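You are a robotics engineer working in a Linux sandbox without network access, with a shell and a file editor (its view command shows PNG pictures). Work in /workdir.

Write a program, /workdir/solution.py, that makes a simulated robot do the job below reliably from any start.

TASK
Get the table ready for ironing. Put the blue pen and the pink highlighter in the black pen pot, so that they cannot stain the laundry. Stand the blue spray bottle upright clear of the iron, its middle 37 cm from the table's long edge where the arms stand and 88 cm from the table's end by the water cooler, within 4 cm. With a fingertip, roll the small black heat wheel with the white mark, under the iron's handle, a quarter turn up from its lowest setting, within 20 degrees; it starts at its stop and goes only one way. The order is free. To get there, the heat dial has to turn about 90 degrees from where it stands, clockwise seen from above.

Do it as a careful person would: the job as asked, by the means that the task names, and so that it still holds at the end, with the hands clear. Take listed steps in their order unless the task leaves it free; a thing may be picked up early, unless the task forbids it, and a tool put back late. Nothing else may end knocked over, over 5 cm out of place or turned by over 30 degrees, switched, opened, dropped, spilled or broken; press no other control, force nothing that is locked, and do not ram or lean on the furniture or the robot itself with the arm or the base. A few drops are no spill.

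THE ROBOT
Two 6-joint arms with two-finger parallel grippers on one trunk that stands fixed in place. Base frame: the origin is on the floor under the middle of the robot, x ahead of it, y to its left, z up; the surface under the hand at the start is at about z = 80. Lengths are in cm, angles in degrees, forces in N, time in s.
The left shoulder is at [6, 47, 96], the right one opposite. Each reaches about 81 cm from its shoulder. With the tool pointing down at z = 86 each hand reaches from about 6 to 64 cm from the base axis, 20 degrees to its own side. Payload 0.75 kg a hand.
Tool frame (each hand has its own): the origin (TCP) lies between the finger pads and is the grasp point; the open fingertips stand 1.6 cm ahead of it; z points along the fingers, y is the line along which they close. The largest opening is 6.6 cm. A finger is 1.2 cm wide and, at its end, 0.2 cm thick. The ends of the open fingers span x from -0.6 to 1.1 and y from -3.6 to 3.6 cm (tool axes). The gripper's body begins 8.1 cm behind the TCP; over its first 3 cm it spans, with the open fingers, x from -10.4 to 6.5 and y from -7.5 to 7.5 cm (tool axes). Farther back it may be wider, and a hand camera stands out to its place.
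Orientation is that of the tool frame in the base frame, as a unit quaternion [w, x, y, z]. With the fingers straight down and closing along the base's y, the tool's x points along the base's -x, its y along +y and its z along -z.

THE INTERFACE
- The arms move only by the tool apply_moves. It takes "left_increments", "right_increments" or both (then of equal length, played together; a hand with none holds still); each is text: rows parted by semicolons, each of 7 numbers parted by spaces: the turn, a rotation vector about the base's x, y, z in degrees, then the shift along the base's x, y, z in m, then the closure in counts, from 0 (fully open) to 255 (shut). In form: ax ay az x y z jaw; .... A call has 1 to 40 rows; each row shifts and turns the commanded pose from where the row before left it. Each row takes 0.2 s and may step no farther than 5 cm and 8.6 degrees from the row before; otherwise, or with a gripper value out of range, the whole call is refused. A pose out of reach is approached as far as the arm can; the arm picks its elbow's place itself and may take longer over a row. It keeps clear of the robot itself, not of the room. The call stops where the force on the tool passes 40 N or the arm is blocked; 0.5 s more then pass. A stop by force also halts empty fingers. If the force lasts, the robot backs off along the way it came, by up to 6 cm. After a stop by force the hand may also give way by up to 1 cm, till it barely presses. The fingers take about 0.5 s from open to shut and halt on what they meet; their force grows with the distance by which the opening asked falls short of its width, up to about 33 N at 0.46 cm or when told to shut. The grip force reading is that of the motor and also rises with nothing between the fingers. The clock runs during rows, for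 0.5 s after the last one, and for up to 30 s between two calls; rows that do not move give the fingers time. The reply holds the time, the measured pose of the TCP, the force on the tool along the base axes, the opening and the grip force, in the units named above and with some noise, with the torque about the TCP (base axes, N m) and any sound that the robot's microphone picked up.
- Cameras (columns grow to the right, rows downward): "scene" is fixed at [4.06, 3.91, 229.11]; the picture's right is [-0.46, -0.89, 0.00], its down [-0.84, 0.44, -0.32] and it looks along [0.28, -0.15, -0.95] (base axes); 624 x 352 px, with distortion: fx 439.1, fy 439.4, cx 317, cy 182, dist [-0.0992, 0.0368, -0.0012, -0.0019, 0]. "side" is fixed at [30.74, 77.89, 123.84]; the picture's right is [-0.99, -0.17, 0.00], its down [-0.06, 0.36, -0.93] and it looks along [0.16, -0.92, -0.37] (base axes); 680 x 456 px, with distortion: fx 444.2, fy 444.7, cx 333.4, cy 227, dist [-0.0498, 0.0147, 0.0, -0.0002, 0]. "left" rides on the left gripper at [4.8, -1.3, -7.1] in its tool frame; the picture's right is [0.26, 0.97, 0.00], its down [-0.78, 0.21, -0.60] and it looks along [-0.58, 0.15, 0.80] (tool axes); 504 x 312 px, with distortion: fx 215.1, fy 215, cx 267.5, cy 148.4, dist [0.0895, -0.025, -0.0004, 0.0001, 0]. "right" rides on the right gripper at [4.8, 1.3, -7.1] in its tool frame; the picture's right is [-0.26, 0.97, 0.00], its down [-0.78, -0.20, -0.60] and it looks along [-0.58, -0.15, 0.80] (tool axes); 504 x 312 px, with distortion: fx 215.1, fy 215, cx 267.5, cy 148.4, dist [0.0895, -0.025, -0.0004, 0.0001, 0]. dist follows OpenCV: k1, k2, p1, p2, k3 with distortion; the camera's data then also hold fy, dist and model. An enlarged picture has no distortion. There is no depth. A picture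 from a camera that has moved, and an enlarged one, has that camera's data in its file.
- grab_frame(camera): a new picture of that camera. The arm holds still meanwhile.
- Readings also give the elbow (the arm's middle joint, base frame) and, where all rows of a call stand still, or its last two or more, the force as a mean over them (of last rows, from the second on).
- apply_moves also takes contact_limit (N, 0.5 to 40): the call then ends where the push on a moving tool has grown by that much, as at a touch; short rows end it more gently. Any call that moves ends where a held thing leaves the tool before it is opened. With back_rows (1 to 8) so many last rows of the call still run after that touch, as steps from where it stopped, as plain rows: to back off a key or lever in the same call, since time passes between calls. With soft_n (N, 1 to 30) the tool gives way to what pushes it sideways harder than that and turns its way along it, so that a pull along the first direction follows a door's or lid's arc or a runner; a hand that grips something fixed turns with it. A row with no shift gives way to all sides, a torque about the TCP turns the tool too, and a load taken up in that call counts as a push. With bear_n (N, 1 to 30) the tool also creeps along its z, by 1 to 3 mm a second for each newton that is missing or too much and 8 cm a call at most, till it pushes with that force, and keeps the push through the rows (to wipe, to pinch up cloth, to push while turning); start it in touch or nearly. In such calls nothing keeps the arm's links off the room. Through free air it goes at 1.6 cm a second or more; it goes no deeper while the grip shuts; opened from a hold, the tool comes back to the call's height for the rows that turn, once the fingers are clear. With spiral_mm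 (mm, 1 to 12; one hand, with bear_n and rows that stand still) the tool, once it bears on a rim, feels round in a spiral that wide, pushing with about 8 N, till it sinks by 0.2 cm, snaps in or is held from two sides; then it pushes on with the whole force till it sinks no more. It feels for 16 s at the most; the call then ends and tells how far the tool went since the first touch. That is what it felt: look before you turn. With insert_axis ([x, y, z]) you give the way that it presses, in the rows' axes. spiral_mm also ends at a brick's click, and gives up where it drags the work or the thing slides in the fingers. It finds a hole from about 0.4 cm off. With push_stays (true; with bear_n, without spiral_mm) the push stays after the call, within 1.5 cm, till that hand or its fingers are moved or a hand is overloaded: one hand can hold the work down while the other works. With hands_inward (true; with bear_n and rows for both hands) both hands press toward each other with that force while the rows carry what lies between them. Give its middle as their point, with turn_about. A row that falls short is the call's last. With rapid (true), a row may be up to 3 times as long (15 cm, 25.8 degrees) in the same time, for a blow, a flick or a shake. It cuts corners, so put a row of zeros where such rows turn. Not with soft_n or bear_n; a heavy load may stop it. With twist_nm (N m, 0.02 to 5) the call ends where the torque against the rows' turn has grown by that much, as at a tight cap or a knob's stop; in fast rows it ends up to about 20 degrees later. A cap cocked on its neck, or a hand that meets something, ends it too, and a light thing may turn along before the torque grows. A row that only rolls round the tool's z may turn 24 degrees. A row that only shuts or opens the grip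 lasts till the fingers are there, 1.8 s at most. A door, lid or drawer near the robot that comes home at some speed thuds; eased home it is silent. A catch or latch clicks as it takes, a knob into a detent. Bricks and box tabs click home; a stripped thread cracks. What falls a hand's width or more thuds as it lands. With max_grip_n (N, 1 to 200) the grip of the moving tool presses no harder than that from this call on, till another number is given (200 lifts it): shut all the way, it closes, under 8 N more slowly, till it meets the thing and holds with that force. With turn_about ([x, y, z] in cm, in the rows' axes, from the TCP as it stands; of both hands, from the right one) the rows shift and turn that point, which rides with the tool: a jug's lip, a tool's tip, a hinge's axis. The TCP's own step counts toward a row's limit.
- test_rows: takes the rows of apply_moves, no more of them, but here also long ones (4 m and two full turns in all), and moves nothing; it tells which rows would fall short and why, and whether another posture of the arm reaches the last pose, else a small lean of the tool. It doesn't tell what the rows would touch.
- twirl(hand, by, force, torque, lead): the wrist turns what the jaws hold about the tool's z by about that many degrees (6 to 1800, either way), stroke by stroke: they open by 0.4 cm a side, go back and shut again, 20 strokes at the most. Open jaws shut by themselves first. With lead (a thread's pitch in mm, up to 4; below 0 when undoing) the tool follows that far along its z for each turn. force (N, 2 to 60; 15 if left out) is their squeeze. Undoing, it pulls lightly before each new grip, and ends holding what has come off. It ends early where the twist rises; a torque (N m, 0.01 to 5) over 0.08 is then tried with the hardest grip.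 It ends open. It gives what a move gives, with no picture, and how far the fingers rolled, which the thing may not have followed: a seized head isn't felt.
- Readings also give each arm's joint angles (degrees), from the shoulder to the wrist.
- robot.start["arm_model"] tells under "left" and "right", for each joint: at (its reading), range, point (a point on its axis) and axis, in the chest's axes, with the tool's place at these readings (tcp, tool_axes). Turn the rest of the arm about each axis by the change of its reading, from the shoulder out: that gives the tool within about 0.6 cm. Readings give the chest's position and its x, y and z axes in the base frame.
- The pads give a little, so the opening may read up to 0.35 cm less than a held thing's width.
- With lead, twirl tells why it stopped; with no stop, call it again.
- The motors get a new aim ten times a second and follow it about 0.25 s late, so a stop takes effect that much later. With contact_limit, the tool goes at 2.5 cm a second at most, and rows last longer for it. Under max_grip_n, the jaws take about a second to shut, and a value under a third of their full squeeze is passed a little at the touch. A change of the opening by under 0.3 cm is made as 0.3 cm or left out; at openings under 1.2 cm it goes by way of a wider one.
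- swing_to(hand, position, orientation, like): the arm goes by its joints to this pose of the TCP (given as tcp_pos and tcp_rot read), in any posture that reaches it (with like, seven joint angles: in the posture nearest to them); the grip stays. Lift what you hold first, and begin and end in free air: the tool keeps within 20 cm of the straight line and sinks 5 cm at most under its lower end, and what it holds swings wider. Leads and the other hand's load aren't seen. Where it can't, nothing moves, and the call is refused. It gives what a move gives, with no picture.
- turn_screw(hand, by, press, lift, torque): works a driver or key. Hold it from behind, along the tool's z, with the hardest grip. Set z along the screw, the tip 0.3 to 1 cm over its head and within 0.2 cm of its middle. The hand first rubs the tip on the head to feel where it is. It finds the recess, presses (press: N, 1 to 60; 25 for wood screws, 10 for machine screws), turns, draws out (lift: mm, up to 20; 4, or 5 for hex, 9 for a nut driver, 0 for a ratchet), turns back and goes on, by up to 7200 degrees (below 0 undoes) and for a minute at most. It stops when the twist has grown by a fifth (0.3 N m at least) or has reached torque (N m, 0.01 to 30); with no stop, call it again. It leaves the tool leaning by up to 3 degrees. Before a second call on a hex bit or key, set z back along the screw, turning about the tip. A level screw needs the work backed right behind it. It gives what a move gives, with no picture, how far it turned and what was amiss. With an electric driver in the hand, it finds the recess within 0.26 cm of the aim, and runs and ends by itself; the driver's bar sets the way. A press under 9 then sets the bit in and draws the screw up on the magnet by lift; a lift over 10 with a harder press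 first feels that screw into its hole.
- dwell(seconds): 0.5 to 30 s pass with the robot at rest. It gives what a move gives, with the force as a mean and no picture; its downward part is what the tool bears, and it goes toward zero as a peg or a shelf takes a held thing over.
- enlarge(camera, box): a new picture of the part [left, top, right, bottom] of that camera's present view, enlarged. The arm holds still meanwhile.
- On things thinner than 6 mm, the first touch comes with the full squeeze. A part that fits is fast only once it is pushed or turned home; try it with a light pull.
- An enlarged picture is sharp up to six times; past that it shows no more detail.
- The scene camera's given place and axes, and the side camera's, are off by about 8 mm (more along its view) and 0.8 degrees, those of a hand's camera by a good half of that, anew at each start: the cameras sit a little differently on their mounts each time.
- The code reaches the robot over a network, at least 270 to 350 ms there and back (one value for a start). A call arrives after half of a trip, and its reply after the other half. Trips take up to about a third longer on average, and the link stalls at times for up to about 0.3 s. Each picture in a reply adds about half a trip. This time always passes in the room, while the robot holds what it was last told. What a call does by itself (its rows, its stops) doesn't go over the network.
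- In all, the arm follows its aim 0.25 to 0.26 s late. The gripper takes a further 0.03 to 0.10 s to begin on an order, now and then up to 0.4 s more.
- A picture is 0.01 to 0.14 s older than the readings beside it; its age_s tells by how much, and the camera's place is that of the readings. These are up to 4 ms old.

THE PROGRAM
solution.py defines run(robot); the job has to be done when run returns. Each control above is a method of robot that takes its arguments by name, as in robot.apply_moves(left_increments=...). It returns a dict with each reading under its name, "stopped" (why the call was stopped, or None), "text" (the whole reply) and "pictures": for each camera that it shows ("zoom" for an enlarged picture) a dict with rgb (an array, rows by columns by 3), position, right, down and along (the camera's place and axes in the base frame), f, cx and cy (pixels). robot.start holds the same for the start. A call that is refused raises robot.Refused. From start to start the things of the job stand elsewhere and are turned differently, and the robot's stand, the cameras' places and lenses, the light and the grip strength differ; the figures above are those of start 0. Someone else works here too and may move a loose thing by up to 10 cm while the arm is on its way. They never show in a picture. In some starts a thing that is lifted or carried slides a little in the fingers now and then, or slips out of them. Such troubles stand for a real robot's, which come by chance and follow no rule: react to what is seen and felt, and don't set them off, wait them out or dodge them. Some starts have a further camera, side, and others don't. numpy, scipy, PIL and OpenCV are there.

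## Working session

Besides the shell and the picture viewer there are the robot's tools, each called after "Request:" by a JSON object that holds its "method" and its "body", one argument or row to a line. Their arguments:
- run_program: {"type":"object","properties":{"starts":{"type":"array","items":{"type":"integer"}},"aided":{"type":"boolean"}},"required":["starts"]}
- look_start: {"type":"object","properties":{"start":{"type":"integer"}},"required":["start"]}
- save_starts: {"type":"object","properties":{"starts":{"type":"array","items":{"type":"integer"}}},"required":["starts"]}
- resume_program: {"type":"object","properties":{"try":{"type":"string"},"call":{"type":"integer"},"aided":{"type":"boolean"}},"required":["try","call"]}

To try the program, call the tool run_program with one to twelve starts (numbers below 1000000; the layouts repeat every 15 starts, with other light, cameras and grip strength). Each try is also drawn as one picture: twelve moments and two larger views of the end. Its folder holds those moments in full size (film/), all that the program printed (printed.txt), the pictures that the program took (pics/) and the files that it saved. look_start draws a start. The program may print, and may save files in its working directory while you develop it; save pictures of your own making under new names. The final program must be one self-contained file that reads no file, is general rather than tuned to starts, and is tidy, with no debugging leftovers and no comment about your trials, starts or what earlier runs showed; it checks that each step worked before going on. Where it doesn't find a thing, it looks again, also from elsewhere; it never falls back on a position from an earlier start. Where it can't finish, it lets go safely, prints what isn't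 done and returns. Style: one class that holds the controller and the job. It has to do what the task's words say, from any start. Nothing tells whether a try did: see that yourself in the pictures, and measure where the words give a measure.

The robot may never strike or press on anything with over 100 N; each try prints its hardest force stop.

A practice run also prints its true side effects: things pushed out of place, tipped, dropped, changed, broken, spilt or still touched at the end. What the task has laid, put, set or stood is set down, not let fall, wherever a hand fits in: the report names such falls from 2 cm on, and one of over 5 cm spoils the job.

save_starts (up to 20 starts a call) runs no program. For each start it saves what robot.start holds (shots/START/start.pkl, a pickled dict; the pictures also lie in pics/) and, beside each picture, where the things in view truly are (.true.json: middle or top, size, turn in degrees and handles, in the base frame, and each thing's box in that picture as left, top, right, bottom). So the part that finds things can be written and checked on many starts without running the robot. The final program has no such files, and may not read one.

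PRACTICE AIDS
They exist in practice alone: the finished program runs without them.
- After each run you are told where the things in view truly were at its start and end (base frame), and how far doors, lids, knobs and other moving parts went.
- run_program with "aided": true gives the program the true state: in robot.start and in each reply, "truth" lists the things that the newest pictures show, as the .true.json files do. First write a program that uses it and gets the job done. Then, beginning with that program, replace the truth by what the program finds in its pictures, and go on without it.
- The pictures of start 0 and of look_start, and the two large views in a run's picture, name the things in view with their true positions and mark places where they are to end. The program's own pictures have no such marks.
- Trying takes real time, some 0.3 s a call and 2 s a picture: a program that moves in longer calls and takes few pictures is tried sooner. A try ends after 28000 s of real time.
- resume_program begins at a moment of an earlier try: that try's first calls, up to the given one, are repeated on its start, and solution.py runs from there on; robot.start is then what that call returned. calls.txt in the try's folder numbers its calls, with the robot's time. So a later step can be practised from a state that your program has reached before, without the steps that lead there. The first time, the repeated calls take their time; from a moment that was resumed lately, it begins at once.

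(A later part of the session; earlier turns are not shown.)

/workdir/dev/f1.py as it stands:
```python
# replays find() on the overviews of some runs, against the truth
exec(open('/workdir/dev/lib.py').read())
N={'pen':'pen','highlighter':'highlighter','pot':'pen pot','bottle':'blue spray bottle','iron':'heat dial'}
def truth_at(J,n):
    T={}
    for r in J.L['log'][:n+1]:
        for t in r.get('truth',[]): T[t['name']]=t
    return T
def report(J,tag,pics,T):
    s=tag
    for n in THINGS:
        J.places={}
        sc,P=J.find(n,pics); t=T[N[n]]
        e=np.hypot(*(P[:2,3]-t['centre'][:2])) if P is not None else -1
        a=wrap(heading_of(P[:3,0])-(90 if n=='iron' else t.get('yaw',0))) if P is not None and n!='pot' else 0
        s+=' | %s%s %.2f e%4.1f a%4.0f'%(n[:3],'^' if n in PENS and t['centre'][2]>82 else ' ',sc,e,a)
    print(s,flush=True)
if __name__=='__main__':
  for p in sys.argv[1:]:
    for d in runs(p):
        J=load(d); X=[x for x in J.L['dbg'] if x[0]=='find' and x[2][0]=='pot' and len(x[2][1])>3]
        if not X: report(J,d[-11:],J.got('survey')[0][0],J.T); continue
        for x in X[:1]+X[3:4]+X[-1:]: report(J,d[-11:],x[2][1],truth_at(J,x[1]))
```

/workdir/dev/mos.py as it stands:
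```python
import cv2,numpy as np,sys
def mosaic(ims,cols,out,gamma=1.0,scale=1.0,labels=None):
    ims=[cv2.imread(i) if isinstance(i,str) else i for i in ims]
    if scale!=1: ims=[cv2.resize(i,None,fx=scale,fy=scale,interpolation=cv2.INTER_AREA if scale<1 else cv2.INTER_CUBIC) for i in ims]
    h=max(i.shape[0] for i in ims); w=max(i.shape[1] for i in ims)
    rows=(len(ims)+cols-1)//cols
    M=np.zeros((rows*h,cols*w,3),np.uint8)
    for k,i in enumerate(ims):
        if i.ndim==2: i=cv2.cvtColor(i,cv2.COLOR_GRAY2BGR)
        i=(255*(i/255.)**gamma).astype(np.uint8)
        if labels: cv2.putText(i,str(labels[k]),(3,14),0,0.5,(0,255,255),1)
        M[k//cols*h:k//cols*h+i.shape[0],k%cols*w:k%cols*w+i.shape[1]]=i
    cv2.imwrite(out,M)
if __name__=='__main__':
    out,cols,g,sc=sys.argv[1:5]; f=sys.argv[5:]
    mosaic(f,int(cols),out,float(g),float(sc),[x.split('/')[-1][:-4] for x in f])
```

```bash
cd /workdir; cat parts/20_pics.py parts/30_cal.py parts/35_survey.py
```

```text
    # --------------------------------------------------------------- pictures

    def picture(self, camera, reply):
        """A reply's picture with its lens, its given pose and the arm's readings."""
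        given = reply["pictures"].get("zoom") or reply["pictures"][camera]
        axes = np.stack([given["right"], given["down"], given["along"]], axis=1)
        picture = {
            "camera": camera,
            "rgb": np.asarray(given["rgb"]),
            "lens": np.array([[given["f"], 0, given["cx"]], [0, given.get("fy", given["f"]), given["cy"]], [0, 0, 1.0]]),
            "dist": np.asarray(given.get("dist", np.zeros(5)), float),
            "given": pose(Rotation.from_matrix(axes).as_matrix(), given["position"]),
        }
        if camera in HANDS:
            picture["angles"] = self.read_angles(camera)
        picture["pose"] = self.camera_pose(picture, self.camera_error, self.joint_error)
        if camera == "scene":
            picture["clear"] = ~self.arms_mask(picture)
        elif camera in self.finger_mask and self.opening[camera] == FULL_OPENING:
            picture["clear"] = ~self.finger_mask[camera]
        picture["gain"] = np.ones(3)
        if self.reference:
            picture["gain"] = self.gain(picture)
        return picture

    def arms_mask(self, picture):
        """The pixels of a scene picture that the arms and their loads may cover."""
        mask = np.zeros(picture["rgb"].shape[:2], np.uint8)
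        joint = drum((4.5, -4), (4.5, 4))
        for hand in HANDS:
            tool, elbow = self.tool(hand), joint + self.readings[hand + "_elbow"]
            solids = [apply(tool, solid) for solid in gripper(self.width(hand)) + self.load(hand)]
            solids += [np.vstack([elbow, joint + end]) for end in (self.shoulder(hand), apply(tool, -20 * UP))]
            for solid in solids:
                cv2.fillConvexPoly(mask, cv2.convexHull(self.project(picture, solid).astype(np.int32)), 1)
        return ndimage.binary_dilation(mask, iterations=int(picture["lens"][0, 0] / 250) + 1)

    def gain(self, picture):
        """The factors that give a picture the reference's colours, with the table's grey at 1."""
        points = self.grid(*WORK_AREA, 0.7)
        (own, seen), (wanted, known) = self.sample([picture], points), self.sample([self.reference], points)
        both = seen & known
        if both.sum() < 200:
            return np.full(3, 1 / np.percentile(picture["rgb"], 75))
        both &= own.sum(axis=2) >= np.percentile(own.sum(axis=2)[both], 60)
        return np.median(wanted[both] / (own[both] + 1), axis=0)

    def camera_pose(self, picture, camera_error, joint_error):
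        camera = picture["camera"]
        mounted = picture["given"] @ pose(turn(camera_error[camera][:3]), camera_error[camera][3:])
        if camera in HANDS:
            return self.correction(camera, picture["angles"], joint_error[camera]) @ mounted
        return mounted

    def look(self, camera):
        return self.picture(camera, self.robot.grab_frame(camera=camera))

    def zoom(self, camera, centre, times):
        """An enlarged picture round a pixel of the camera's plain picture."""
        size = np.array(self.robot.start["pictures"][camera]["rgb"].shape[1::-1])
        half = size / (2 * times)
        centre = np.clip(centre, half, size - half)
        box = [int(round(edge)) for edge in np.r_[centre - half, centre + half]]
        return self.picture(camera, self.robot.enlarge(camera=camera, box=box))

    @staticmethod
    def project(picture, points):
        """The pixels that show these points; far outside for points out of view."""
        local = apply(np.linalg.inv(picture["pose"]), points)
        flat = local[..., :2] / np.maximum(local[..., 2:], 1e-3)
        x, y = flat[..., 0], flat[..., 1]
        k1, k2, p1, p2, _ = picture["dist"]
        r2 = np.minimum(x * x + y * y, 2.5)
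        gain = 1 + k1 * r2 + k2 * r2 * r2
        bent = np.stack([x * gain + 2 * p1 * x * y + p2 * (r2 + 2 * x * x),
                         y * gain + p1 * (r2 + 2 * y * y) + 2 * p2 * x * y], axis=-1)
        return np.clip(bent * np.diag(picture["lens"])[:2] + picture["lens"][:2, 2], -1e4, 1e4)

    @staticmethod
    def rays(picture, pixels):
        """The directions, in the camera's axes, in which these pixels look."""
        flat = cv2.undistortPoints(np.asarray(pixels, float).reshape(-1, 1, 2), picture["lens"], picture["dist"])
        return np.c_[flat[:, 0], np.ones(len(flat))]

    @staticmethod
    def meet(camera_pose, rays, height=TABLE_Z):
        """Where rays of a camera meet a horizontal plane."""
        rays = rays @ camera_pose[:3, :3].T
        return camera_pose[:3, 3] + rays * (height - camera_pose[2, 3]) / rays[..., 2:]

    @staticmethod
    def grid(low, high, step, height=TABLE_Z):
        """Points on a horizontal plane: rows run along x and columns along y."""
        x, y = np.meshgrid(np.arange(low[0], high[0], step), np.arange(low[1], high[1], step), indexing="ij")
        return np.stack([x, y, np.full_like(x, height)], axis=-1)

    def sample(self, pictures, points):
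        """The colours seen at a 2-D array of points, and where any picture shows them.

        Later pictures go before earlier ones.
        """
        colours = np.zeros(points.shape, np.float32)
        seen = np.zeros(points.shape[:2], bool)
        for picture in pictures:
            pixels = self.project(picture, points).astype(np.float32)
            clear = picture.get("clear", np.ones(picture["rgb"].shape[:2], bool))
            shown = cv2.remap(clear.astype(np.float32), pixels, None, cv2.INTER_LINEAR) > 0.99
            colours[shown] = cv2.remap(picture["rgb"].astype(np.float32), pixels, None, cv2.INTER_LINEAR)[shown]
            colours[shown] *= picture["gain"]
            seen |= shown
        return colours, seen

    # ------------------------------------------------------------ calibration

    def texture(self, pictures, points):
        """The table top's faint pattern at grid points, where it is seen, and where it is bare."""
        colours, seen = self.sample(pictures, points)
        weight = seen.astype(np.float32)
        grey = np.log(colours.mean(axis=2) + 0.06) * weight
        fine, coarse = (cv2.GaussianBlur(grey, (0, 0), s) / (cv2.GaussianBlur(weight, (0, 0), s) + 1e-6) for s in (1.2, 4))
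        kinds = tints(colours)
        bare = ndimage.binary_closing(kinds["grey"] + kinds["pad"] > 0.5, iterations=2)
        return np.tanh((fine - coarse) / 0.012) * weight, seen, bare

    def match(self, view, overview, search, bareness):
        """Patches of the table top that a hand camera and the scene camera both show.

        Gives the rays of both cameras, and weights that count a patch on a straight
        edge only across it.
        """
        step, half = 0.25, 12
        reach = int(search / step)
        foot = view["pose"][:3, 3]
        points = self.grid(foot - 50, foot + 50, step)
        own, seen, _ = self.texture([view], points)
        whole, known, bare = self.texture(overview, points)
        seen &= np.linalg.norm(points - foot, axis=2) < 1.9 * (foot[2] - TABLE_Z)
        here, there, weights = [], [], []
        for i, j in itertools.product(range(half + reach, len(points) - half - reach, 10), repeat=2):
            patch = np.s_[i - half:i + half + 1, j - half:j + half + 1]
            if not (seen[patch].all() and known[patch].all()) or bare[patch].mean() < bareness:
                continue
            window = whole[i - half - reach:i + half + reach + 1, j - half - reach:j + half + reach + 1]
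            score = cv2.matchTemplate(window, own[patch], cv2.TM_CCOEFF_NORMED)
            a, b = np.unravel_index(score.argmax(), score.shape)
            if score[a, b] < 0.45 or not (0 < a < 2 * reach and 0 < b < 2 * reach):
                continue
            top = score[a - 1:a + 2, b - 1:b + 2]
            slope = np.array([top[2, 1] - top[0, 1], top[1, 2] - top[1, 0]]) / 2
            cross = (top[2, 2] + top[0, 0] - top[0, 2] - top[2, 0]) / 4
            curve = -np.array([[top[:, 1] @ [1, -2, 1], cross], [cross, top[1] @ [1, -2, 1]]])
            values, vectors = np.linalg.eigh(curve)
            offset = np.array([a, b]) - reach + np.clip(np.linalg.solve(curve + 0.003 * np.eye(2), slope), -1, 1)
            here.append(points[i, j])
            there.append(points[i, j] + np.r_[offset * step, 0])
            weights.append(np.clip(values[:, None] / 0.06 - 0.1, 0, 1) * vectors.T)
        return (apply(np.linalg.inv(view["pose"]), np.reshape(here, (-1, 3))),
                apply(np.linalg.inv(overview[0]["pose"]), np.reshape(there, (-1, 3))),
                np.reshape(weights, (-1, 2, 2)))

    def tip_pixels(self, hand, camera_error, corners=TIP_CORNERS):
        """Where a hand's camera shows points that are given in its tool's frame."""
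        mount = self.mounts[hand]
        error = pose(turn(camera_error[hand][:3]), camera_error[hand][3:])
        return self.project(dict(mount, pose=mount["pose"] @ error), corners)

    def find_fingertips(self, hand, views):
        """The pixels of the open fingers' corners; the fingers stay dark in all views."""
        brightest = np.max([view["rgb"].max(axis=2) for view in views], axis=0)
        labels, _ = ndimage.label(ndimage.binary_opening(brightest < 90, iterations=2))
        fingers = (labels > 0) & (np.bincount(labels.ravel())[labels] > 2000)
        self.finger_mask[hand] = ndimage.binary_dilation(fingers, iterations=4)
        fine = cv2.resize(np.where(self.finger_mask[hand], brightest, 255), None, fx=4, fy=4)
        dark = (np.argwhere(fine < 90)[:, ::-1] + 0.5) / 4 - 0.5
        guesses = self.tip_pixels(hand, self.camera_error)
        beyond = self.tip_pixels(hand, self.camera_error, TIP_CORNERS * [2.5, 0.85, 1])
        nearest = np.linalg.norm(dark[:, None] - guesses, axis=2).argmin(axis=1)
        return np.array([max(dark[nearest == side], key=(beyond - guesses)[side].dot) for side in (0, 1)])

    def calibrate(self, overview, views):
        """Fit the joints' and cameras' errors so that all pictures agree on the table top."""
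        tips = {hand: self.find_fingertips(hand, views[hand]) for hand in HANDS}
        hand_views = [dict(view, clear=~self.finger_mask[hand]) for hand in HANDS for view in views[hand]]
        spread = np.r_[np.tile([0.9, 0.7, 0.9, 2.5, 1.5, 2.5], 2), np.tile([0.4, 0.4, 0.4, 0.5, 0.5, 0.5], 2),
                       0.6, 0.6, 0.6, 0.6, 0.6, 1.0]

        def unpack(values):
            parts = values.reshape(5, 6)
            return dict(zip(HANDS + ("scene",), parts[2:])), dict(zip(HANDS, parts[:2]))

        def misses(values):
            errors = unpack(values)
            scene = self.camera_pose(overview[0], *errors)
            return np.concatenate([
                np.einsum("nij,nj->ni", weights, (self.meet(self.camera_pose(view, *errors), own) - self.meet(scene, theirs))[:, :2])
                for view, (own, theirs, weights) in zip(hand_views, matches)])

        def costs(values):
            tip_misses = [self.tip_pixels(hand, unpack(values)[0]) - tips[hand] for hand in HANDS]
            return np.r_[(trust * misses(values)).ravel(), np.ravel(tip_misses), values / spread]

        values = np.zeros(30)
        for search, bareness, tolerances in ((6.0, 0, (2.0, 1.0, 0.5)), (2.5, 0, (0.5, 0.3)), (1.25, 0.9, (0.3, 0.15))):
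            matches = [self.match(view, overview, search, bareness) for view in hand_views]
            for tolerance in np.repeat(tolerances, 3):
                trust = 1 / (1 + (misses(values) ** 2).sum(axis=1, keepdims=True) / tolerance**2) / (3 * tolerance)
                values = least_squares(costs, values, max_nfev=2).x
            self.camera_error, self.joint_error = unpack(values)
            for picture in overview + hand_views:
                picture["pose"] = self.camera_pose(picture, self.camera_error, self.joint_error)
        return np.median(np.linalg.norm(misses(values), axis=1))

    def overview(self):
        """Enlarged scene pictures that together show the part of the table within reach."""
        plain = self.look("scene")
        size = np.array(plain["rgb"].shape[1::-1])
        pixels = self.project(plain, self.grid(*WORK_AREA, 2.0)).reshape(-1, 2)
        pixels = pixels[np.all((pixels > 0) & (pixels < size), axis=1)]
        tile = 0.93 * size / 3
        corner = pixels.min(axis=0)
        cells, counts = np.unique((pixels - corner) // tile, axis=0, return_counts=True)
        return [plain] + [self.zoom("scene", corner + (cell + 0.5) * tile, 3) for cell in cells[counts > 25]]

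    def set_reference(self, picture):
        """Take the commonest light colour before the robot as the table's grey."""
        colours, seen = self.sample([picture], self.grid((28, -40), (50, 40), 1.0))
        self.reference = dict(picture, gain=picture["gain"] / np.median(colours[seen], axis=0))

    def survey(self):
        """Look at the table with all cameras and calibrate them."""
        for hand in HANDS:
            self.park(hand)
        self.set_reference(self.look("scene"))
        overview = self.overview()
        views = {hand: [] for hand in HANDS}
        for hand in HANDS:
            for posture in SURVEY:
                self.travel(hand, self.posture(hand, *posture))
                views[hand].append(self.look(hand))
            self.park(hand)
        self.calibrate(overview, views)
        self.reference["pose"] = overview[0]["pose"]
        return overview, views
```

```bash
cd /workdir; cat parts/40_find.py parts/45_table.py parts/50_watch.py; cat dev/rec.py
```

```text
    # --------------------------------------------------------- finding things

    @staticmethod
    def outline(eye, solids, place, step, half):
        """The shadow that convex solids throw from the eye on the table, round their place."""
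        shadow = np.zeros((2 * half + 1, 2 * half + 1), np.uint8)
        for solid in solids:
            rays = apply(place, solid) - eye
            cast = eye + rays * (TABLE_Z - eye[2]) / np.minimum(rays[:, 2:], -1.0)
            pixels = ((cast - place[:3, 3])[:, 1::-1] / step + half) * 16
            cv2.fillConvexPoly(shadow, cv2.convexHull(pixels.round().astype(np.int32)), 1, shift=4)
        return shadow.astype(np.float32)

    def fit_shape(self, name, pictures, centre, headings, reach, step):
        """Slide a thing's outline over the pictures; gives the best score, up to 1, and place."""
        eye = pictures[-1]["pose"][:3, 3]
        corners = np.vstack(solids_of(name))
        growth = (eye[2] - TABLE_Z) / (eye[2] - TABLE_Z - corners[:, 2].max())
        size = np.linalg.norm(corners[:, :2], axis=1).max() * growth + np.linalg.norm((centre - eye)[:2]) * (growth - 1)
        half, slide = int((size + 1.5) / step), int(reach / step)
        span = (half + slide) * step
        colours, seen = self.sample(pictures, self.grid(centre - span, centre + span + step / 2, step))
        kinds = tints(colours)
        margin = cv2.getStructuringElement(cv2.MORPH_ELLIPSE, (2 * round(0.8 / step) + 1,) * 2)
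        best = (-1.0, None)
        for heading in headings:
            place, score, hidden = pose(turn(heading * UP), centre), 0.0, 0.0
            for kind, weight, solids in reversed(SHAPES[name]):
                inside = self.outline(eye, solids, place, step, half)
                around = (cv2.dilate(inside, margin) - inside) * (1 - hidden)
                inside, hidden = inside * (1 - hidden), np.maximum(hidden, inside)
                template = inside / (inside.sum() + 1) - around / (around.sum() + 1)
                score = score + weight * cv2.matchTemplate((kinds[kind] - 0.5) * seen, template, cv2.TM_CCORR)
            cell = np.unravel_index(score.argmax(), score.shape)
            if score[cell] > best[0]:
                best = (score[cell], shifted(place, np.r_[(np.array(cell) - slide) * step, 0]))
        return best

    def find(self, name, pictures, area=WORK_AREA):
        """The score and place of the best match for a thing within an area."""
        eye = pictures[-1]["pose"][:3, 3]
        kind, _, solids = SHAPES[name][0]
        points = self.grid(*area, 0.3, TABLE_Z + np.vstack(solids)[:, 2].mean())
        colours, seen = self.sample(pictures, points)
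        shown = tints(colours)[kind] * seen
        blur = 3.0 + np.ptp(np.vstack(solids)[:, 1])
        blobs = ndimage.gaussian_filter(shown, blur) - ndimage.gaussian_filter(shown, 2 * blur)
        peaks = (blobs == ndimage.maximum_filter(blobs, 15)) & (blobs > 0.02)
        spots = points[peaks][np.argsort(-blobs[peaks])[:6]]
        headings = [0] if name == "pot" else range(0, 360, 9)
        fits = [self.fit_shape(name, pictures, np.r_[spot[:2], TABLE_Z], headings, 6.0, 0.25) for spot in spots]
        if not fits:
            return 0.0, None
        _, place = max(fits, key=lambda fit: fit[0])
        headings = [0] if name == "pot" else heading_of(place[:3, 0]) + np.r_[-6:7:1.5, 174:187:1.5]
        return self.fit_shape(name, pictures, place[:3, 3], headings, 1.6, 0.1)

    def find_long_edge(self, pictures):
        """A frame on the table's near edge, with x across the table and y along it, or None."""
        points = self.grid((10, -50), (42, 50), 0.1, 0.0)[:, ::10]
        best = (0.0, None)
        for heading in np.arange(-6, 6.1, 0.25):
            frame = pose(turn(heading * UP), TABLE_Z * UP)
            colours, seen = self.sample(pictures, apply(frame, points))
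            light = ndimage.gaussian_filter1d(np.log(colours.mean(axis=2) + 0.03), 1.0, axis=0)
            both = seen[4:] & seen[:-4]
            share = (np.tanh(np.abs(light[4:] - light[:-4]) / 0.1) * both).sum(axis=1) / (both.sum(axis=1) + 5)
            lines = np.flatnonzero((share > 0.4) & (share == ndimage.maximum_filter1d(share, 15)))
            if len(lines) and share[lines[-1]] + 0.2 * points[lines[-1], 0, 0] > best[0]:
                across = points[lines[-1] + 2, 0, 0]
                best = (share[lines[-1]] + 0.2 * points[lines[-1], 0, 0], frame @ pose(np.eye(3), [across, 0, 0]))
        return best[1]

    def find_end(self, picture, edge):
        """How far along its edge the table ends at the cooler's wooden stand, or None."""
        points = self.grid((20, 70), (42, 150), 0.2, 0.0)
        colours, seen = self.sample([picture], apply(edge, points))
        wood = ndimage.binary_opening((tints(colours)["wood"] > 0.5) & seen, np.ones((3, 8)))
        first = wood.argmax(axis=1)
        ends = [points[row, column, 1] for row, column in enumerate(first) if column > 10 and seen[row, column - 10:column].all()]
        return np.median(ends) if len(ends) > 20 else None

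    def find_mark(self, picture, centre, heading):
        """The wheel's middle and its mark's heading, given rough values of both, or None."""
        points = self.grid(centre - 4.5, centre + 4.5, 0.04, centre[2])
        colours, seen = self.sample([picture], points)
        light = np.log(colours.mean(axis=2) + 0.05) * seen
        ridge = cv2.morphologyEx(light, cv2.MORPH_TOPHAT, cv2.getStructuringElement(cv2.MORPH_ELLIPSE, (19, 19)))
        labels, count = ndimage.label((ridge > 0.45) & (ridge > 0.62 * ndimage.maximum_filter(ridge, 25)) & seen)
        best = (0.0, None)
        for label in range(1, count + 1):
            spots = points[labels == label]
            if len(spots) < 60:
                continue
            spreads, axes = np.linalg.eigh(np.cov(spots[:, :2].T))
            width, length = np.sqrt(12 * spreads)
            for found in heading_of(axes[:, 1]), heading_of(-axes[:, 1]):
                middle = spots.mean(axis=0) - MARK_RADIUS * level(found)
                off = np.linalg.norm(middle - centre)
                score = ridge[labels == label].mean() / (2 + off + abs(wrap(found - heading)) / 60)
                if 0.9 < length < 1.8 and width < 0.5 and off < 2.5 and score > best[0]:
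                    best = (score, (middle, found))
        return best[1]

    def find_in_pot(self, name, pictures):
        """The length of a pen that shows in the pot, and its place as it leans from the floor to the rim."""
        pot, radius = self.places["pot"][:3, 3], THICKNESS[name] / 2
        inner = POT_RADIUS - 0.3 - radius
        kind, _, (solid,) = SHAPES[name][0]
        axis = np.linspace([solid[:, 0].min(), 0, radius], [solid[:, 0].max(), 0, radius], 40)
        places, doubts = [], []
        for heading, skew, side in itertools.product(range(0, 360, 8), range(-40, 41, 10), (0, 180)):
            foot = (POT_FLOOR + radius / 2) * UP - inner * level(heading + skew)
            slope = unit(POT_HEIGHT * UP + inner * level(heading - skew) - foot)
            rotation = aim(heading, -90 - np.degrees(np.arcsin(slope[2]))) @ turn(side * UP)
            places.append(pose(rotation, pot + foot + HALF_LENGTH[name] * slope - radius * rotation[:, 2]))
            doubts.append(abs(skew) / 100)
        points = np.array([apply(place, axis) for place in places])
        colours, seen = self.sample(pictures, points)
        shown = tints(colours)[kind] * seen
        lengths = np.linalg.norm(np.cross(points[:, -1] - points[:, 0], unit(pictures[-1]["pose"][:3, 3] - pot)), axis=1)
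        best = np.argmax((shown - 0.25 * seen).mean(axis=1) * lengths - doubts)
        return shown[best].mean() * lengths[best], places[best]

    # ---------------------------------------------------- keeping track of things

    def set_place(self, name, place):
        """Note where a thing is; all that lies under its parts counts as taken."""
        self.places[name], self.obstacles[name] = place, []
        for solid in solids_of(name):
            corners = apply(place, solid)
            corners = np.vstack([corners, corners * [1, 1, 0]])
            faces = np.unique(ConvexHull(corners).equations.round(3), axis=0)
            self.obstacles[name].append((corners.min(axis=0) - ROOMY, corners.max(axis=0) + ROOMY, faces))

    def forget(self, name):
        self.places.pop(name, None)
        self.potted.discard(name)

    def glance(self, point):
        """The scene camera's pictures of the whole table and of what lies round a point."""
        plain = self.look("scene")
        return [plain, self.zoom("scene", self.project(plain, point), 3)]

    def crosses_pot(self, name, place):
        """Whether a pen that lay at this place would pass through the pot."""
        if name not in PENS or "pot" not in self.places:
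            return False
        along, across, _ = apply(np.linalg.inv(place), self.places["pot"][:3, 3])
        return np.hypot(max(abs(along) - HALF_LENGTH[name], 0), across) < POT_RADIUS - 0.5

    def spot(self, name, pictures):
        """Look for a thing on the table, and for a pen also in the pot.

        From the scene camera, a pen that lies behind the pot may seem to be in it.
        """
        credible = pictures[-1]["camera"] in HANDS or (name in self.places and in_pot(self.places[name]))
        self.forget(name)
        score, place = self.find(name, pictures)
        if score > SURE and not self.crosses_pot(name, place):
            self.set_place(name, place)
        elif name in PENS and "pot" in self.places and credible:
            length, place = self.find_in_pot(name, pictures)
            if length > 1.0:
                self.set_place(name, place)
                self.potted.add(name)

    def disturbed(self, point, target):
        """Whether the scene camera, past a working arm, shows a thing moved or the target's place empty."""
        pictures = self.glance(point)
        for name in set(self.places) - self.potted:
            place = self.places[name]
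            centre, heading = place[:3, 3], heading_of(place[:3, 0])
            here, _ = self.fit_shape(name, pictures, centre, [heading - 4, heading, heading + 4], 1.3, 0.15)
            score, found = self.find(name, pictures, (centre - 18, centre + 18))
            if score > max(SURE, here + 0.12) and 1.5 < np.linalg.norm(found[:3, 3] - centre) < 13:
                if not self.crosses_pot(name, found):
                    return True
            _, shown = self.sample(pictures, apply(place, skin(solids_of(name)))[None])
            if name == target and shown.mean() > 0.75 and here < GLIMPSE:
                return True
        return False

    def observe(self):
        """Find all things with the arms out of the way; the hands look for those that are hidden."""
        for hand in HANDS:
            self.park(hand)
        wanted = [name for name in THINGS if name not in [held for held, _ in self.held.values()]]
        overview = self.overview()
        for name in wanted:
            self.spot(name, overview)
        for hand in HANDS:
            for posture in SEARCH:
                missing = [name for name in wanted if name not in self.places]
                if missing and hand not in self.held:
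                    self.opening[hand] = FULL_OPENING
                    self.travel(hand, self.posture(hand, *posture))
                    view = [self.look(hand)]
                    for name in missing:
                        self.spot(name, view)
            self.park(hand)

    def find_goal(self):
        """Measure the bottle's goal from the table's long edge and from its end."""
        self.edge = self.find_long_edge(self.overview())
        if self.edge is None:
            raise Setback("the table's long edge is not found")
        for posture in END_VIEWS:
            self.travel("left", self.posture("left", *posture))
            end = self.find_end(self.look("left"), self.edge)
            if end is not None:
                self.goal = apply(self.edge, [BOTTLE_FROM_EDGE, end - BOTTLE_FROM_END, 0])
                return
        raise Setback("the table's end is not found")


# ======================= development recorder =======================
import pickle, time, traceback
np.set_printoptions(precision=2, suppress=True, linewidth=220)
DBG = []
def say(*a):
    with open('dbg.txt', 'a') as f: f.write(' '.join(map(str, a)) + '\n')
def brief(v):
    if isinstance(v, np.ndarray) and v.shape == (4, 4):
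        z = v[:3, 2]; h = heading_of(z) if abs(z[2]) < .9998 else heading_of(-v[:3, 0]); p = np.degrees(np.arcsin(np.clip(-z[2], -1, 1)))
        r = heading_of((aim(h, p).T @ v[:3, :3])[:, 0])
        return '<%.2f %.2f %.2f h%.0f p%.1f r%.0f>' % (*v[:3, 3], h, p, r)
    if isinstance(v, np.ndarray): return str(v) if v.size <= 12 else 'arr%s' % (v.shape,)
    if isinstance(v, dict): return 'pic:' + v['camera'] if 'rgb' in v else '{' + ', '.join('%s:%s' % (k, brief(x)) for k, x in v.items()) + '}'
    if isinstance(v, (list, tuple)): return '[' + ', '.join(brief(x) for x in v[:5]) + (' ..%d' % len(v) if len(v) > 5 else '') + ']'
    if isinstance(v, float): return '%.2f' % v
    return str(v)[:60]
NAMES = {'pen': 'pen', 'highlighter': 'highlighter', 'pen pot': 'pot', 'blue spray bottle': 'bottle', 'heat dial': 'wheel', 'black iron': 'iron', 'trigger': 'trigger'}
class Rec:
    def __init__(s, robot): s.r = robot; s.start = robot.start; s.Refused = robot.Refused; s.log = [dict(robot.start, call='start', args={})]; s.job = None; s.n = 0; s.truth = {}; s.first = {}
    def __getattr__(s, name):
        def f(**kw):
            r = getattr(s.r, name)(**kw); s.n += 1
            d = dict(r, call=name, args=kw); d['pictures'] = {c: {k: v for k, v in p.items()} for c, p in r.get('pictures', {}).items()}
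            s.log.append(d)
            if name == 'apply_moves':
                for h in HANDS:
                    if h + '_increments' in kw:
                        j = s.job; old = j.readings; j.readings = r; T = j.tool(h); j.readings = old
                        say('      #%d t%.0f %s rows%d' % (s.n, r['time'], h[0], kw[h + '_increments'].count(';') + 1), brief(T), 'F', np.round(r[h + '_wrist_force']).astype(int), 'w', r[h + '_gripper_width'], round(r[h + '_grasp_force']), 'q', np.round(r[h + '_joint angles'])[JOINTS].astype(int), ('STOP ' + str(r['stopped'])[25:75]) if r['stopped'] else '', r.get('sound', r.get('sounds', '')))
            else: say('      #%d' % s.n, name, kw)
            for t in r.get('truth', []):
                n = NAMES.get(t['name'])
                if not n: continue
                v = np.r_[t['centre'], t.get('yaw', 0) / 10, t.get('tilt', 0) / 10, t.get('now', 0) / 10]; old = s.truth.get(n); s.truth[n] = v
                if old is None: s.first[n] = v; continue
                held = [h for h in HANDS if s.job.held.get(h, (0,))[0] == n]
                if held and name == 'apply_moves':
                    j = s.job; o = j.readings; j.readings = r; T = j.tool(held[0]); j.readings = o; P = T @ np.linalg.inv(j.held[held[0]][1])
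                    c = apply(P, [0, 0, 6.9 if n == 'bottle' else THICKNESS[n] / 2])
                    say('        ~ in hand', n, v[:3], 'off', v[:3] - c, 'tool', (v[:3] - c) @ T[:3, :3], 'yaw', v[3] * 10, 'tilt', v[4] * 10, 'exp %.0f' % np.degrees(np.arccos(P[2, 2]) if n == 'bottle' else np.arcsin(abs(P[2, 0]))))
                elif not held and n != 'trigger' and np.abs(v - old).max() > 0.25: say('        * moved', n, old * [1, 1, 1, 10, 10, 10], '->', v * [1, 1, 1, 10, 10, 10])
            return r
        return f
TRACE = {}
def trace(name, keep=False):
    inner = getattr(IroningJob, name, None)
    if inner is None: return
    def f(self, *a, **k):
        t = time.process_time()
        if not keep: say('>', name, *[brief(x) for x in a], brief(k) if k else '')
        r = inner(self, *a, **k)
        if keep:
            say('=', name, *[brief(x) for x in a], '->', brief(r), '%.1fs' % (time.process_time() - t)); DBG.append((name, self.robot.n, [x for x in a if not callable(x)], k, r))
        return r
    setattr(IroningJob, name, f)
def run(robot):
    rec = Rec(robot); job = IroningJob(rec); rec.job = job
    try: experiment(job)
    except Exception: say(traceback.format_exc()); print(traceback.format_exc()[-600:])
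    finally: pickle.dump(dict(log=rec.log, dbg=DBG, state={k: v for k, v in job.__dict__.items() if k != 'robot'}), open('log.pkl', 'wb'))
```

```bash
cd /workdir; ls runs; ls dev; cat dev/an.py dev/an2.py dev/ar.sh dev/lib.py; python dev/an2.py 021
```

```text
002_start7
003_start13
003_start3
003_start4
004_start1
006_start2
007_start0
007_start1
007_start10
007_start11
007_start12
007_start14
007_start3
007_start5
007_start6
007_start7
007_start8
007_start9
008_start2
008_start3
009_start3
010_start3
011_start3
012_start2
012_start5
013_start2
013_start5
014_start2
015_start5
016_start5
017_start2
017_start5
018_start5
019_start0
019_start1
019_start2
019_start3
020_start0
020_start1
020_start2
020_start3
021_start10
021_start11
021_start12
021_start13
021_start14
021_start4
021_start5
021_start6
021_start7
021_start8
021_start9
an.py
an2.py
ar.sh
b1.py
b2.py
base0.py
c1.py
caltest.py
e1.py
e2.py
e3.py
e4.py
e5.py
e6.py
f1.py
f2.py
fitarm.py
full.py
lib.py
mos.py
mv.py
noise.py
p1.py
p2.py
rec.py
recal.py
show.sh
sub.py
t1.py
t10.py
t2.py
t3.py
t4.py
t5.py
t6.py
t7.py
t8.py
t9.py
tips.py
truepose.py
v1.py
v2.py
v3.py
v4.py
# events of some runs
import re,sys,glob,numpy as np
def num(f): return int(f.split('start')[-1].split('/')[0])
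for f in sorted(glob.glob('/workdir/runs/%s_start*/dbg.txt'%sys.argv[1]),key=num):
    L=open(f).read().split('\n'); out=[]; ph=''; n=0; wheel=[]; w=0; offs={}; tilt={}; trig=0
    for l in L:
        if l.startswith('>') and not l.startswith('> travel'): ph=' '.join(l.split()[1:4])[:22]
        m=re.match(r'\s*#(\d+)',l)
        if m: n=int(m[1])
        if l.startswith('!! Setback') or l.startswith('!! Not'): out.append('#%d %s'%(n,l[3:70]))
        if 'STOP' in l and 'held thing' not in l: out.append('#%d STOP'%n)
        if l.startswith('= plan') and 'True' in l: out.append('HO:'+l.split()[2][:3])
        if l.startswith('> stroke'): wheel.append([float(l.split()[-2]),w,w])
        m=re.match(r'\s*\* moved (\w+) \[(.*)\] -> \[(.*)\]',l)
        if m:
            a,b=(np.array(x.split(),float) for x in m.groups()[1:]); d=np.hypot(*(a-b)[:2])
            if m[1]=='wheel':
                w=b[5]
                if wheel: wheel[-1][2]=w
                if d>.2: out.append('#%d iron %.1f'%(n,d))
            elif m[1] in('pot','bottle') and (d>.2 or abs(b[4])>3) or d>1 and a[2]<82: out.append('#%d %s %.1f%s (%s)'%(n,m[1],d,' tilt%.0f'%b[4] if abs(b[4])>3 else '',ph))
        m=re.match(r'\s*~ in hand (\w+) .*off \[(.*?)\].*tilt (\S+) exp (\S+)',l)
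        if m:
            o=np.linalg.norm(np.array(m[2].split(),float)); offs[m[1][:3]]=max(offs.get(m[1][:3],0),o)
    print(num(f),'| off',' '.join('%s%.1f'%x for x in offs.items()),'| wheel',' '.join('%.0f>%.0f'%(a,c-b) for a,b,c in wheel),'|','; '.join(out))
# aiming errors at the pot and descent speeds
exec(open('/workdir/dev/f1.py').read().split("if __name__")[0])
for p in sys.argv[1:]:
  for d in runs(p):
    J=load(d); D=J.L['dbg']; L=J.L['log']; s=d[-7:]
    for x in D:
        if x[0]=='bring' and in_pot(x[4]):
            pot=[y for y in D if y[0]=='find' and y[2][0]=='pot' and len(y[2][1])>3 and y[1]<=x[1]][-1][4][1][:3,3]
            n=x[1]+1
            while not L[n]['args'].get('bear_n'): n+=1
            T0=truth_at(J,n-1); name=[k for k in PENS if T0[k]['centre'][2]>93][0]; c=apply(x[4],[0,0,THICKNESS[name]/2])
            s+=' | %s %s'%(x[2][0][0],name[:3]); z=T0[name]['centre'][2]
            for m in range(n-1,n+5):
                if m>=n and not L[m]['args'].get('bear_n'): break
                T=truth_at(J,m); e=(np.array(T[name]['centre'])-T0['pen pot']['centre'])[:2]-(c-pot)[:2]
                s+=' %.1f@%.0f'%(np.linalg.norm(e),T[name]['centre'][2]-c[2])
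    print(s)
#!/bin/bash
# ar.sh run start firstcall lastcall
grep -v "grab_frame\|enlarge\|^= find " /workdir/runs/$1_start$2/dbg.txt | sed 's/  */ /g; s/\[ /[/g; s/ \]/]/g; s/p-90.0 r-*180//; s/ F \[/ F[/; s/ tool \[[^]]*\]//' | cut -c1-150 | awk -v a=$3 -v b=$4 '/^ #[0-9]+/{n=substr($1,2)+0} n>=a && n<=b'
import sys,pickle,time,types,glob,json,os; sys.path.insert(0,'/workdir/dev')
exec(''.join(open(f).read() for f in sorted(glob.glob('/workdir/parts/*.py'))))
from mos import mosaic
np.set_printoptions(precision=2,suppress=True,linewidth=220)
def load(d):
    L=pickle.load(open(d+'/log.pkl','rb'))
    J=IroningJob(types.SimpleNamespace(start=L['log'][0])); J.__dict__.update(L['state']); J.L=L
    J.T={}
    for r in L['log']:
        for t in r.get('truth',[]): J.T.setdefault(t['name'],t)
    J.got=lambda n:[x[4] for x in L['dbg'] if x[0]==n]
    return J
def runs(p): return sorted(glob.glob('/workdir/runs/'+p+'_start*'),key=lambda d:int(d.split('start')[-1]))
def num(d): return int(d.split('start')[-1])
def bgr(a): return np.ascontiguousarray(np.clip(a,0,255).astype(np.uint8)[...,::-1])
def dots(im,px,col=(0,0,255),r=2,k=1):
    for p in np.reshape(px,(-1,2)): cv2.circle(im,tuple(int(round(v)) for v in (p+.5)*k-.5),r,col,-1)
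_start4 | r hig 0.3@13 0.6@7 0.6@3 0.3@-0 | l pen 0.3@13 0.5@5 0.7@-0
_start5 | r hig 0.4@13 0.5@5 0.6@-0 | l pen 0.3@12 0.5@4 0.3@-0
_start6 | r hig 0.1@12 0.2@7 0.5@0 0.6@-0 | l pen 0.5@13 0.5@7 0.7@-0
_start7 | r hig 0.6@13 0.9@8 0.9@2 0.9@-0 | l pen 0.8@13 1.5@9 1.5@9 | l pen 1.3@13 1.4@9 3.1@6 3.3@5 3.6@4 3.5@4 | l pen 0.7@12 1.0@6 1.3@-0 1.3@-0 1.2@-0
_start8 | l pen 0.2@13 0.2@7 0.3@-0 | r hig 0.3@13 0.4@9 0.9@0 0.7@-0
_start9 | r hig 0.1@12 0.3@7 0.3@-0 | l pen 0.5@13 0.5@7 0.5@-0
start10 | r hig 0.1@13 0.3@8 0.3@-0 | l pen 0.1@13 0.2@8 0.5@0
start11 | r hig 0.3@13 0.5@8 0.4@1 0.5@-0 | l pen 0.3@13 0.3@7 0.4@-0
start12 | l hig 0.2@12 0.2@8 0.3@-0 | l pen 0.3@13 0.5@6 0.5@-0
start13 | r hig 0.2@13 0.2@8 0.3@0 | l pen 0.5@13 0.6@5 0.6@-0
start14 | r hig 0.0@13 0.4@7 0.5@0 0.5@-0 | l pen 0.7@12 1.0@6 1.2@-0 1.2@-0 1.1@-0
```

```bash
cd /workdir; python dev/an.py 021; grep -n "set_down\|recover" runs/021_start7/dbg.txt | head -20; grep -v "grab_frame\|enlarge\|^= find " runs/021_start7/dbg.txt | sed 's/  */ /g; s/\[ /[/g; s/ \]/]/g' | awk '/> set_down left/{c++} c>=1' | cut -c1-190 | head -90
```

```text
4 | off bot0.7 hig0.6 pen0.8 | wheel 46>52 38>42 | #65 bottle 0.2 (confirm left bottle)
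5 | off bot0.7 hig0.3 pen0.7 | wheel 46>45 46>54 | HO:bot; #75 bottle 0.4 (lower right <39.37); #93 bottle 0.3 (confirm left bottle)
6 | off bot1.0 hig0.3 pen0.7 | wheel 46>42 46>49 | #59 bottle 0.4 (confirm left bottle); #68 bottle 0.3 (lower left <64.87); #73 Setback: the left hand does not get to its place
7 | off bot0.7 hig1.3 pen4.5 | wheel 46>47 42>42 | HO:bot; #184 pot 3.1 tilt32 (lower left <43.57); #185 pot 0.4 tilt36 (lower left <43.57); #186 pot 0.9 tilt27 (lower left <43.57); #190 pot 0.4 tilt25 (lower left <43.57); #191 pot 2.8 (lower left <43.57); #218 pot 0.3 (lower left <46.87); #219 pot 0.4 (lower left <46.87)
8 | off pen0.6 bot0.6 hig0.9 | wheel 46>57 31>44 | #106 bottle 0.2 (confirm left bottle); #149 pot 0.8 (lower right <39.50)
9 | off bot0.6 hig0.5 pen0.7 | wheel 46>54 35>48 | 
10 | off bot0.5 hig0.6 pen0.6 | wheel 46>20 46>27 41>28 13>6 8>11 | 
11 | off bot2.3 hig0.8 pen0.9 | wheel 46>48 40>48 | #62 bottle 0.5 (confirm left bottle); #74 bottle 0.4 (lower left <59.80)
12 | off bot0.3 hig0.6 pen0.3 | wheel 46>51 36>52 | #73 bottle 0.3 (lower left <59.99); HO:hig
13 | off bot4.8 hig0.3 pen0.5 | wheel 46>25 46>29 36>35 | #65 bottle 0.2 (confirm left bottle); #67 Setback: the bottle slipped out of the fingers; #114 highlighter 5.5 tilt91 (confirm right highligh); #116 Setback: something has been moved
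14 | off bot0.4 hig0.3 pen1.3 | wheel 46>53 35>49 | #125 pen 5.1 tilt4 (confirm left pen); #126 pen 1.6 tilt54 (confirm left pen); #128 Setback: the pen is no longer where it was seen
114:> set_down right <bound method IroningJob.handover_places of <<run_path>.Iron 
125:= bring right <function IroningJob.set_down.<locals>.places at 0x7f5957b03 -> <34.78 4.15 80.00 h-101 p-90.0 r-180> 3.3s
183:> set_down left <bound method IroningJob.goal_places of <<run_path>.IroningJ 
194:= bring left <function IroningJob.set_down.<locals>.places at 0x7f5957b03 -> <60.73 17.27 80.00 h-24 p-90.0 r180> 2.5s
262:> set_down right <bound method IroningJob.goal_places of <<run_path>.IroningJ 
273:= bring right <function IroningJob.set_down.<locals>.places at 0x7f5957b03 -> <45.89 -2.86 86.46 h-156 p-10.0 r-0> 1.9s
351:> set_down left <bound method IroningJob.goal_places of <<run_path>.IroningJ 
361:= bring left <function IroningJob.set_down.<locals>.places at 0x7f5957b03 -> <44.52 -1.90 87.51 h156 p-10.0 r-0> 1.9s
387:= bring left <function IroningJob.set_down.<locals>.places at 0x7f5957b03 -> <43.48 -2.50 87.51 h84 p-10.0 r-0> 1.7s
472:> set_down left <bound method IroningJob.goal_places of <<run_path>.IroningJ 
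482:= bring left <function IroningJob.set_down.<locals>.places at 0x7f5942126 -> <46.82 -2.10 87.09 h156 p-20.2 r180> 1.7s
> set_down left <bound method IroningJob.goal_places of <<run_path>.IroningJ 
> carry_upright left <60.61 17.32 101.45 h-24 p45.0 r-0> 
 #97 t227 l rows18 <59.78 17.94 102.20 h-26 p47.7 r-1> F [-17 9 -7] w 1.79 33 q [31 25 73 -8 42 10] 
 ~ in hand bottle [59.1 18.3 92.] off [-0.35 0.24 -0.16] tool [0.42 0.06 -0.17] yaw -27.0 tilt 4.0 exp 3
= disturbed [60.73 17.27 80.] None -> False 1.3s
= bring left <function IroningJob.set_down.<locals>.places at 0x7f5957b03 -> <60.73 17.27 80.00 h-24 p-90.0 r180> 2.5s
 #100 t231 l rows1 <61.01 17.76 101.90 h-24 p45.0 r-1> F [2 0 4] w 1.79 33 q [31 26 72 -11 38 14] 
 ~ in hand bottle [60.7 17.9 91.7] off [-0.4 0.23 -0.15] tool [0.43 0.06 -0.22] yaw -24.0 tilt 2.0 exp 0
 #101 t232 l rows1 <60.69 17.28 101.20 h-24 p44.9 r-0> F [4 -2 4] w 1.79 33 q [31 26 74 -12 37 14] 
 ~ in hand bottle [60.4 17.5 91.] off [-0.42 0.25 -0.15] tool [0.45 0.05 -0.23] yaw -25.0 tilt 2.0 exp 0
> lower left <60.61 17.32 96.95 h-24 p45.0 r-0> 
 #102 t237 l rows19 <60.61 17.45 97.51 h-23 p44.6 r0> F [2 0 6] w 1.79 33 q [32 28 79 -14 30 17] 
 ~ in hand bottle [60.4 17.7 87.3] off [-0.41 0.26 -0.16] tool [0.46 0.07 -0.23] yaw -25.0 tilt 1.0 exp 1
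 #103 t239 l rows8 <60.76 17.31 97.15 h-23 p43.6 r0> F [3 -2 11] w 1.79 33 q [32 28 80 -15 28 18] 
 ~ in hand bottle [60.6 17.6 86.9] off [-0.53 0.35 -0.21] tool [0.59 0.11 -0.31] yaw -24.0 tilt 1.0 exp 1
 #104 t243 l rows7 <60.78 17.28 97.18 h-23 p43.6 r0> F [-6 4 -2] w 6.61 0 q [32 28 80 -15 28 18] 
 #105 t245 l rows8 <60.65 16.97 100.62 h-24 p47.0 r0> F [1 1 -9] w 6.61 0 q [32 28 72 -11 40 13] 
 #106 t247 l rows4 <60.97 17.19 104.20 h-23 p43.8 r1> F [1 1 -9] w 6.61 0 q [32 26 70 -13 40 15] 
> observe 
> travel left <28.10 62.49 112.00 h35 p90.0 r0> 
 #107 t253 l rows25 <28.36 62.80 114.91 h38 p87.5 r3> F [11 5 7] w 6.61 0 q [-34 -15 90 -5 105 4] 
> put_away highlighter 
= plan highlighter -> [right, <-4.90 0.00 1.56 h0 p60.0 r180>, False] 0.3s
> take right highlighter <-4.90 0.00 1.56 h0 p60.0 r180> 
> travel right <53.26 -26.85 90.56 h-83 p60.0 r180> 
 #115 t267 r rows23 <52.66 -27.11 90.39 h-85 p61.0 r178> F [-19 -11 1] w 6.54 0 q [34 44 58 -30 95 -62] 
> confirm right highlighter 
= disturbed [53.9 -31.7 80.] None -> False 1.8s
= handfit highlighter 0.81 [-0.09 0.11]
 #119 t272 r rows3 <53.71 -26.61 85.01 h-82 p60.4 r-179> F [4 3 6] w 6.54 0 q [34 50 58 -31 89 -59] 
> confirm right highlighter 
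= disturbed [54.01 -31.69 80.] None -> False 1.7s
= handfit highlighter 0.64 [-0.2 0.03]
 #123 t277 r rows1 <53.29 -26.88 84.04 h-83 p59.6 r180> F [9 6 3] w 4.75 0 q [34 50 60 -32 88 -58] 
 #124 t278 r rows1 <53.23 -26.92 84.07 h-83 p59.5 r179> F [-9 -7 0] w 4.75 0 q [34 50 60 -32 88 -58] 
 #125 t279 r rows1 <53.23 -26.89 84.05 h-83 p59.6 r179> F [-13 -9 -3] w 4.75 0 q [34 50 60 -31 88 -59] 
 #126 t280 r rows1 <53.40 -26.73 84.29 h-83 p59.9 r179> F [-11 -7 -5] w 4.75 0 q [34 50 59 -31 88 -59] 
> lower right <53.40 -26.83 81.56 h-83 p60.0 r180> 
 #127 t285 r rows15 <53.80 -26.45 81.85 h-80 p60.7 r-177> F [1 4 10] w 4.79 1 q [34 52 60 -31 84 -56] 
 #128 t286 r rows1 <53.79 -26.44 81.84 h-80 p60.6 r-177> F [5 6 10] w 4.79 1 q [34 52 60 -32 84 -56] 
 #129 t288 r rows7 <53.66 -26.42 81.80 h-80 p60.4 r-177> F [8 8 10] w 1.56 33 q [35 52 60 -32 84 -56] 
 #130 t291 r rows9 <53.43 -26.76 87.07 h-84 p59.6 r178> F [-4 -2 -9] w 1.56 33 q [34 48 57 -31 92 -61] 
 ~ in hand highlighter [53.2 -32.2 86.3] off [-0.93 -0.21 0.1] tool [0.11 0.95 -0.04] yaw 97.0 tilt 2.0 exp 1
 #131 t292 r rows3 <53.83 -26.42 89.82 h-81 p60.5 r-178> F [-4 -2 -8] w 1.56 33 q [34 46 54 -31 94 -61] 
 ~ in hand highlighter [53.5 -31.9 88.9] off [-0.99 -0.26 0.04] tool [0.14 1.01 0.01] yaw 96.0 tilt 0.0 exp 0
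> set_down right <bound method IroningJob.goal_places of <<run_path>.IroningJ 
> travel right <45.11 -3.21 104.76 h22 p39.6 r-0> 
 #132 t298 r rows22 <45.60 -2.76 107.21 h19 p38.7 r-1> F [-1 -2 3] w 1.56 33 q [59 21 73 -44 51 54] 
 ~ in hand highlighter [44.7 -3.1 102.] off [-1.01 -0.34 0.14] tool [0.56 0.02 -0.91] yaw 19.0 tilt 80.0 exp 81
= disturbed [45.89 -2.86 86.46] pot -> False 1.5s
= bring right <function IroningJob.set_down.<locals>.places at 0x7f5957b03 -> <45.89 -2.86 86.46 h-156 p-10.0 r-0> 1.9s
 #135 t302 r rows2 <45.13 -3.07 103.20 h21 p41.0 r-2> F [10 16 5] w 1.56 33 q [58 21 80 -44 46 55] 
 ~ in hand highlighter [44. -3.5 98.] off [-1.07 -0.3 0.14] tool [0.61 0.13 -0.93] yaw 25.0 tilt 78.0 exp 79
 #136 t304 r rows1 <45.18 -3.22 104.07 h22 p40.0 r-1> F [9 16 0] w 1.56 33 q [58 20 80 -44 45 55] 
 ~ in hand highlighter [44.1 -3.6 98.9] off [-1.08 -0.34 0.18] tool [0.59 0.1 -0.98] yaw 22.0 tilt 79.0 exp 80
 #137 t305 r rows1 <45.11 -3.28 104.60 h23 p39.7 r-0> F [5 11 -3] w 1.56 33 q [58 20 80 -44 45 54] 
 ~ in hand highlighter [44.1 -3.6 99.4] off [-1.02 -0.33 0.15] tool [0.57 0.09 -0.91] yaw 20.0 tilt 79.0 exp 80
> lower right <45.11 -3.21 91.96 h22 p39.6 r-0> 
 #138 t311 r rows28 <45.08 -3.86 99.45 h22 p37.8 r1> F [1 4 7] w 1.56 33 q [58 21 89 -56 36 70] 
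 ~ in hand highlighter [44.1 -4. 94.2] off [-1.11 -0.33 0.09] tool [0.64 0.1 -0.97] yaw 11.0 tilt 81.0 exp 82
 #139 t318 r rows28 <45.15 -3.97 94.18 h22 p37.9 r1> F [2 4 5] w 1.56 33 q [58 25 94 -66 32 83] 
 ~ in hand highlighter [44.1 -4.1 88.9] off [-1.17 -0.3 0.06] tool [0.69 0.14 -0.99] yaw 12.0 tilt 81.0 exp 82
 #140 t321 r rows13 <45.27 -3.98 91.80 h22 p37.4 r1> F [0 1 10] w 1.56 33 q [58 28 95 -74 31 92] 
 ~ in hand highlighter [44.2 -4.1 86.5] off [-1.24 -0.3 0.04] tool [0.74 0.16 -1.03] yaw 12.0 tilt 81.0 exp 82
= disturbed [45.89 -2.86 86.46] pot -> False 1.6s
 #143 t327 r rows7 <45.13 -4.09 91.11 h22 p38.1 r1> F [0 0 4] w 3.15 0 q [58 28 95 -74 31 92] 
 * moved highlighter [44.2 -4.1 86.5 12. 81. 0.] -> [45.6 -3.4 86.3 21. 68. 0.]
 #144 t329 r rows8 <44.85 -3.94 95.42 h22 p40.0 r-0> F [-1 -2 -10] w 3.15 0 q [58 24 92 -58 35 74] 
 #145 t331 r rows3 <45.18 -3.90 98.17 h22 p38.5 r1> F [-1 -2 -8] w 3.15 0 q [58 22 90 -57 36 72] 
> observe 
> travel right <28.08 -62.49 112.00 h-35 p90.0 r-0> 
 #146 t338 r rows29 <28.62 -62.61 114.11 h-36 p88.9 r-0> F [2 0 -8] w 3.15 0 q [-34 -15 91 -4 105 2] 
= find_in_pot highlighter [pic:scene, pic:scene, pic:scene, pic:scene, pic:scene ..7] -> [6.71, <46.01 -3.15 85.63 h-148 p-32.3 r-0>] 0.1s
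> put_away pen 
= plan pen -> [left, <-4.82 0.00 1.62 h0 p70.0 r180>, False] 0.3s
> take left pen <-4.82 0.00 1.62 h0 p70.0 r180> 
> travel left <33.66 15.00 90.62 h-6 p70.0 r180> 
 #154 t355 l rows40 <33.57 15.27 90.98 h-5 p71.2 r-180> F [1 -1 6] w 6.61 0 q [57 11 108 -24 52 -114] 
> confirm left pen 
= disturbed [38.45 14.5 80.] None -> False 1.7s
= handfit pen 0.61 [0.04 -0.4]
 #158 t360 l rows4 <33.73 14.81 84.71 h-4 p69.7 r-179> F [2 -2 6] w 6.61 0 q [58 18 112 -30 41 -106] 
> confirm left pen 
= disturbed [38.41 14.1 80.] None -> False 1.6s
= handfit pen 0.55 [0.01 -0.1]
 #162 t365 l rows1 <33.47 14.80 84.32 h-4 p70.2 r-178> F [-4 8 3] w 3.99 0 q [58 18 112 -30 41 -107] 
 #163 t366 l rows1 <33.48 14.57 84.38 h-5 p70.1 r-179> F [-5 10 3] w 3.99 0 q [58 18 112 -30 40 -107] 
> lower left <33.61 14.51 81.62 h-6 p70.0 r180> 
 #164 t370 l rows15 <33.81 14.20 81.68 h-6 p69.1 r179> F [-3 0 15] w 4.07 1 q [59 22 113 -34 36 -102] 
 #165 t371 l rows1 <33.81 14.20 81.67 h-6 p69.1 r180> F [-2 1 11] w 4.07 2 q [59 22 113 -34 36 -102] 
```

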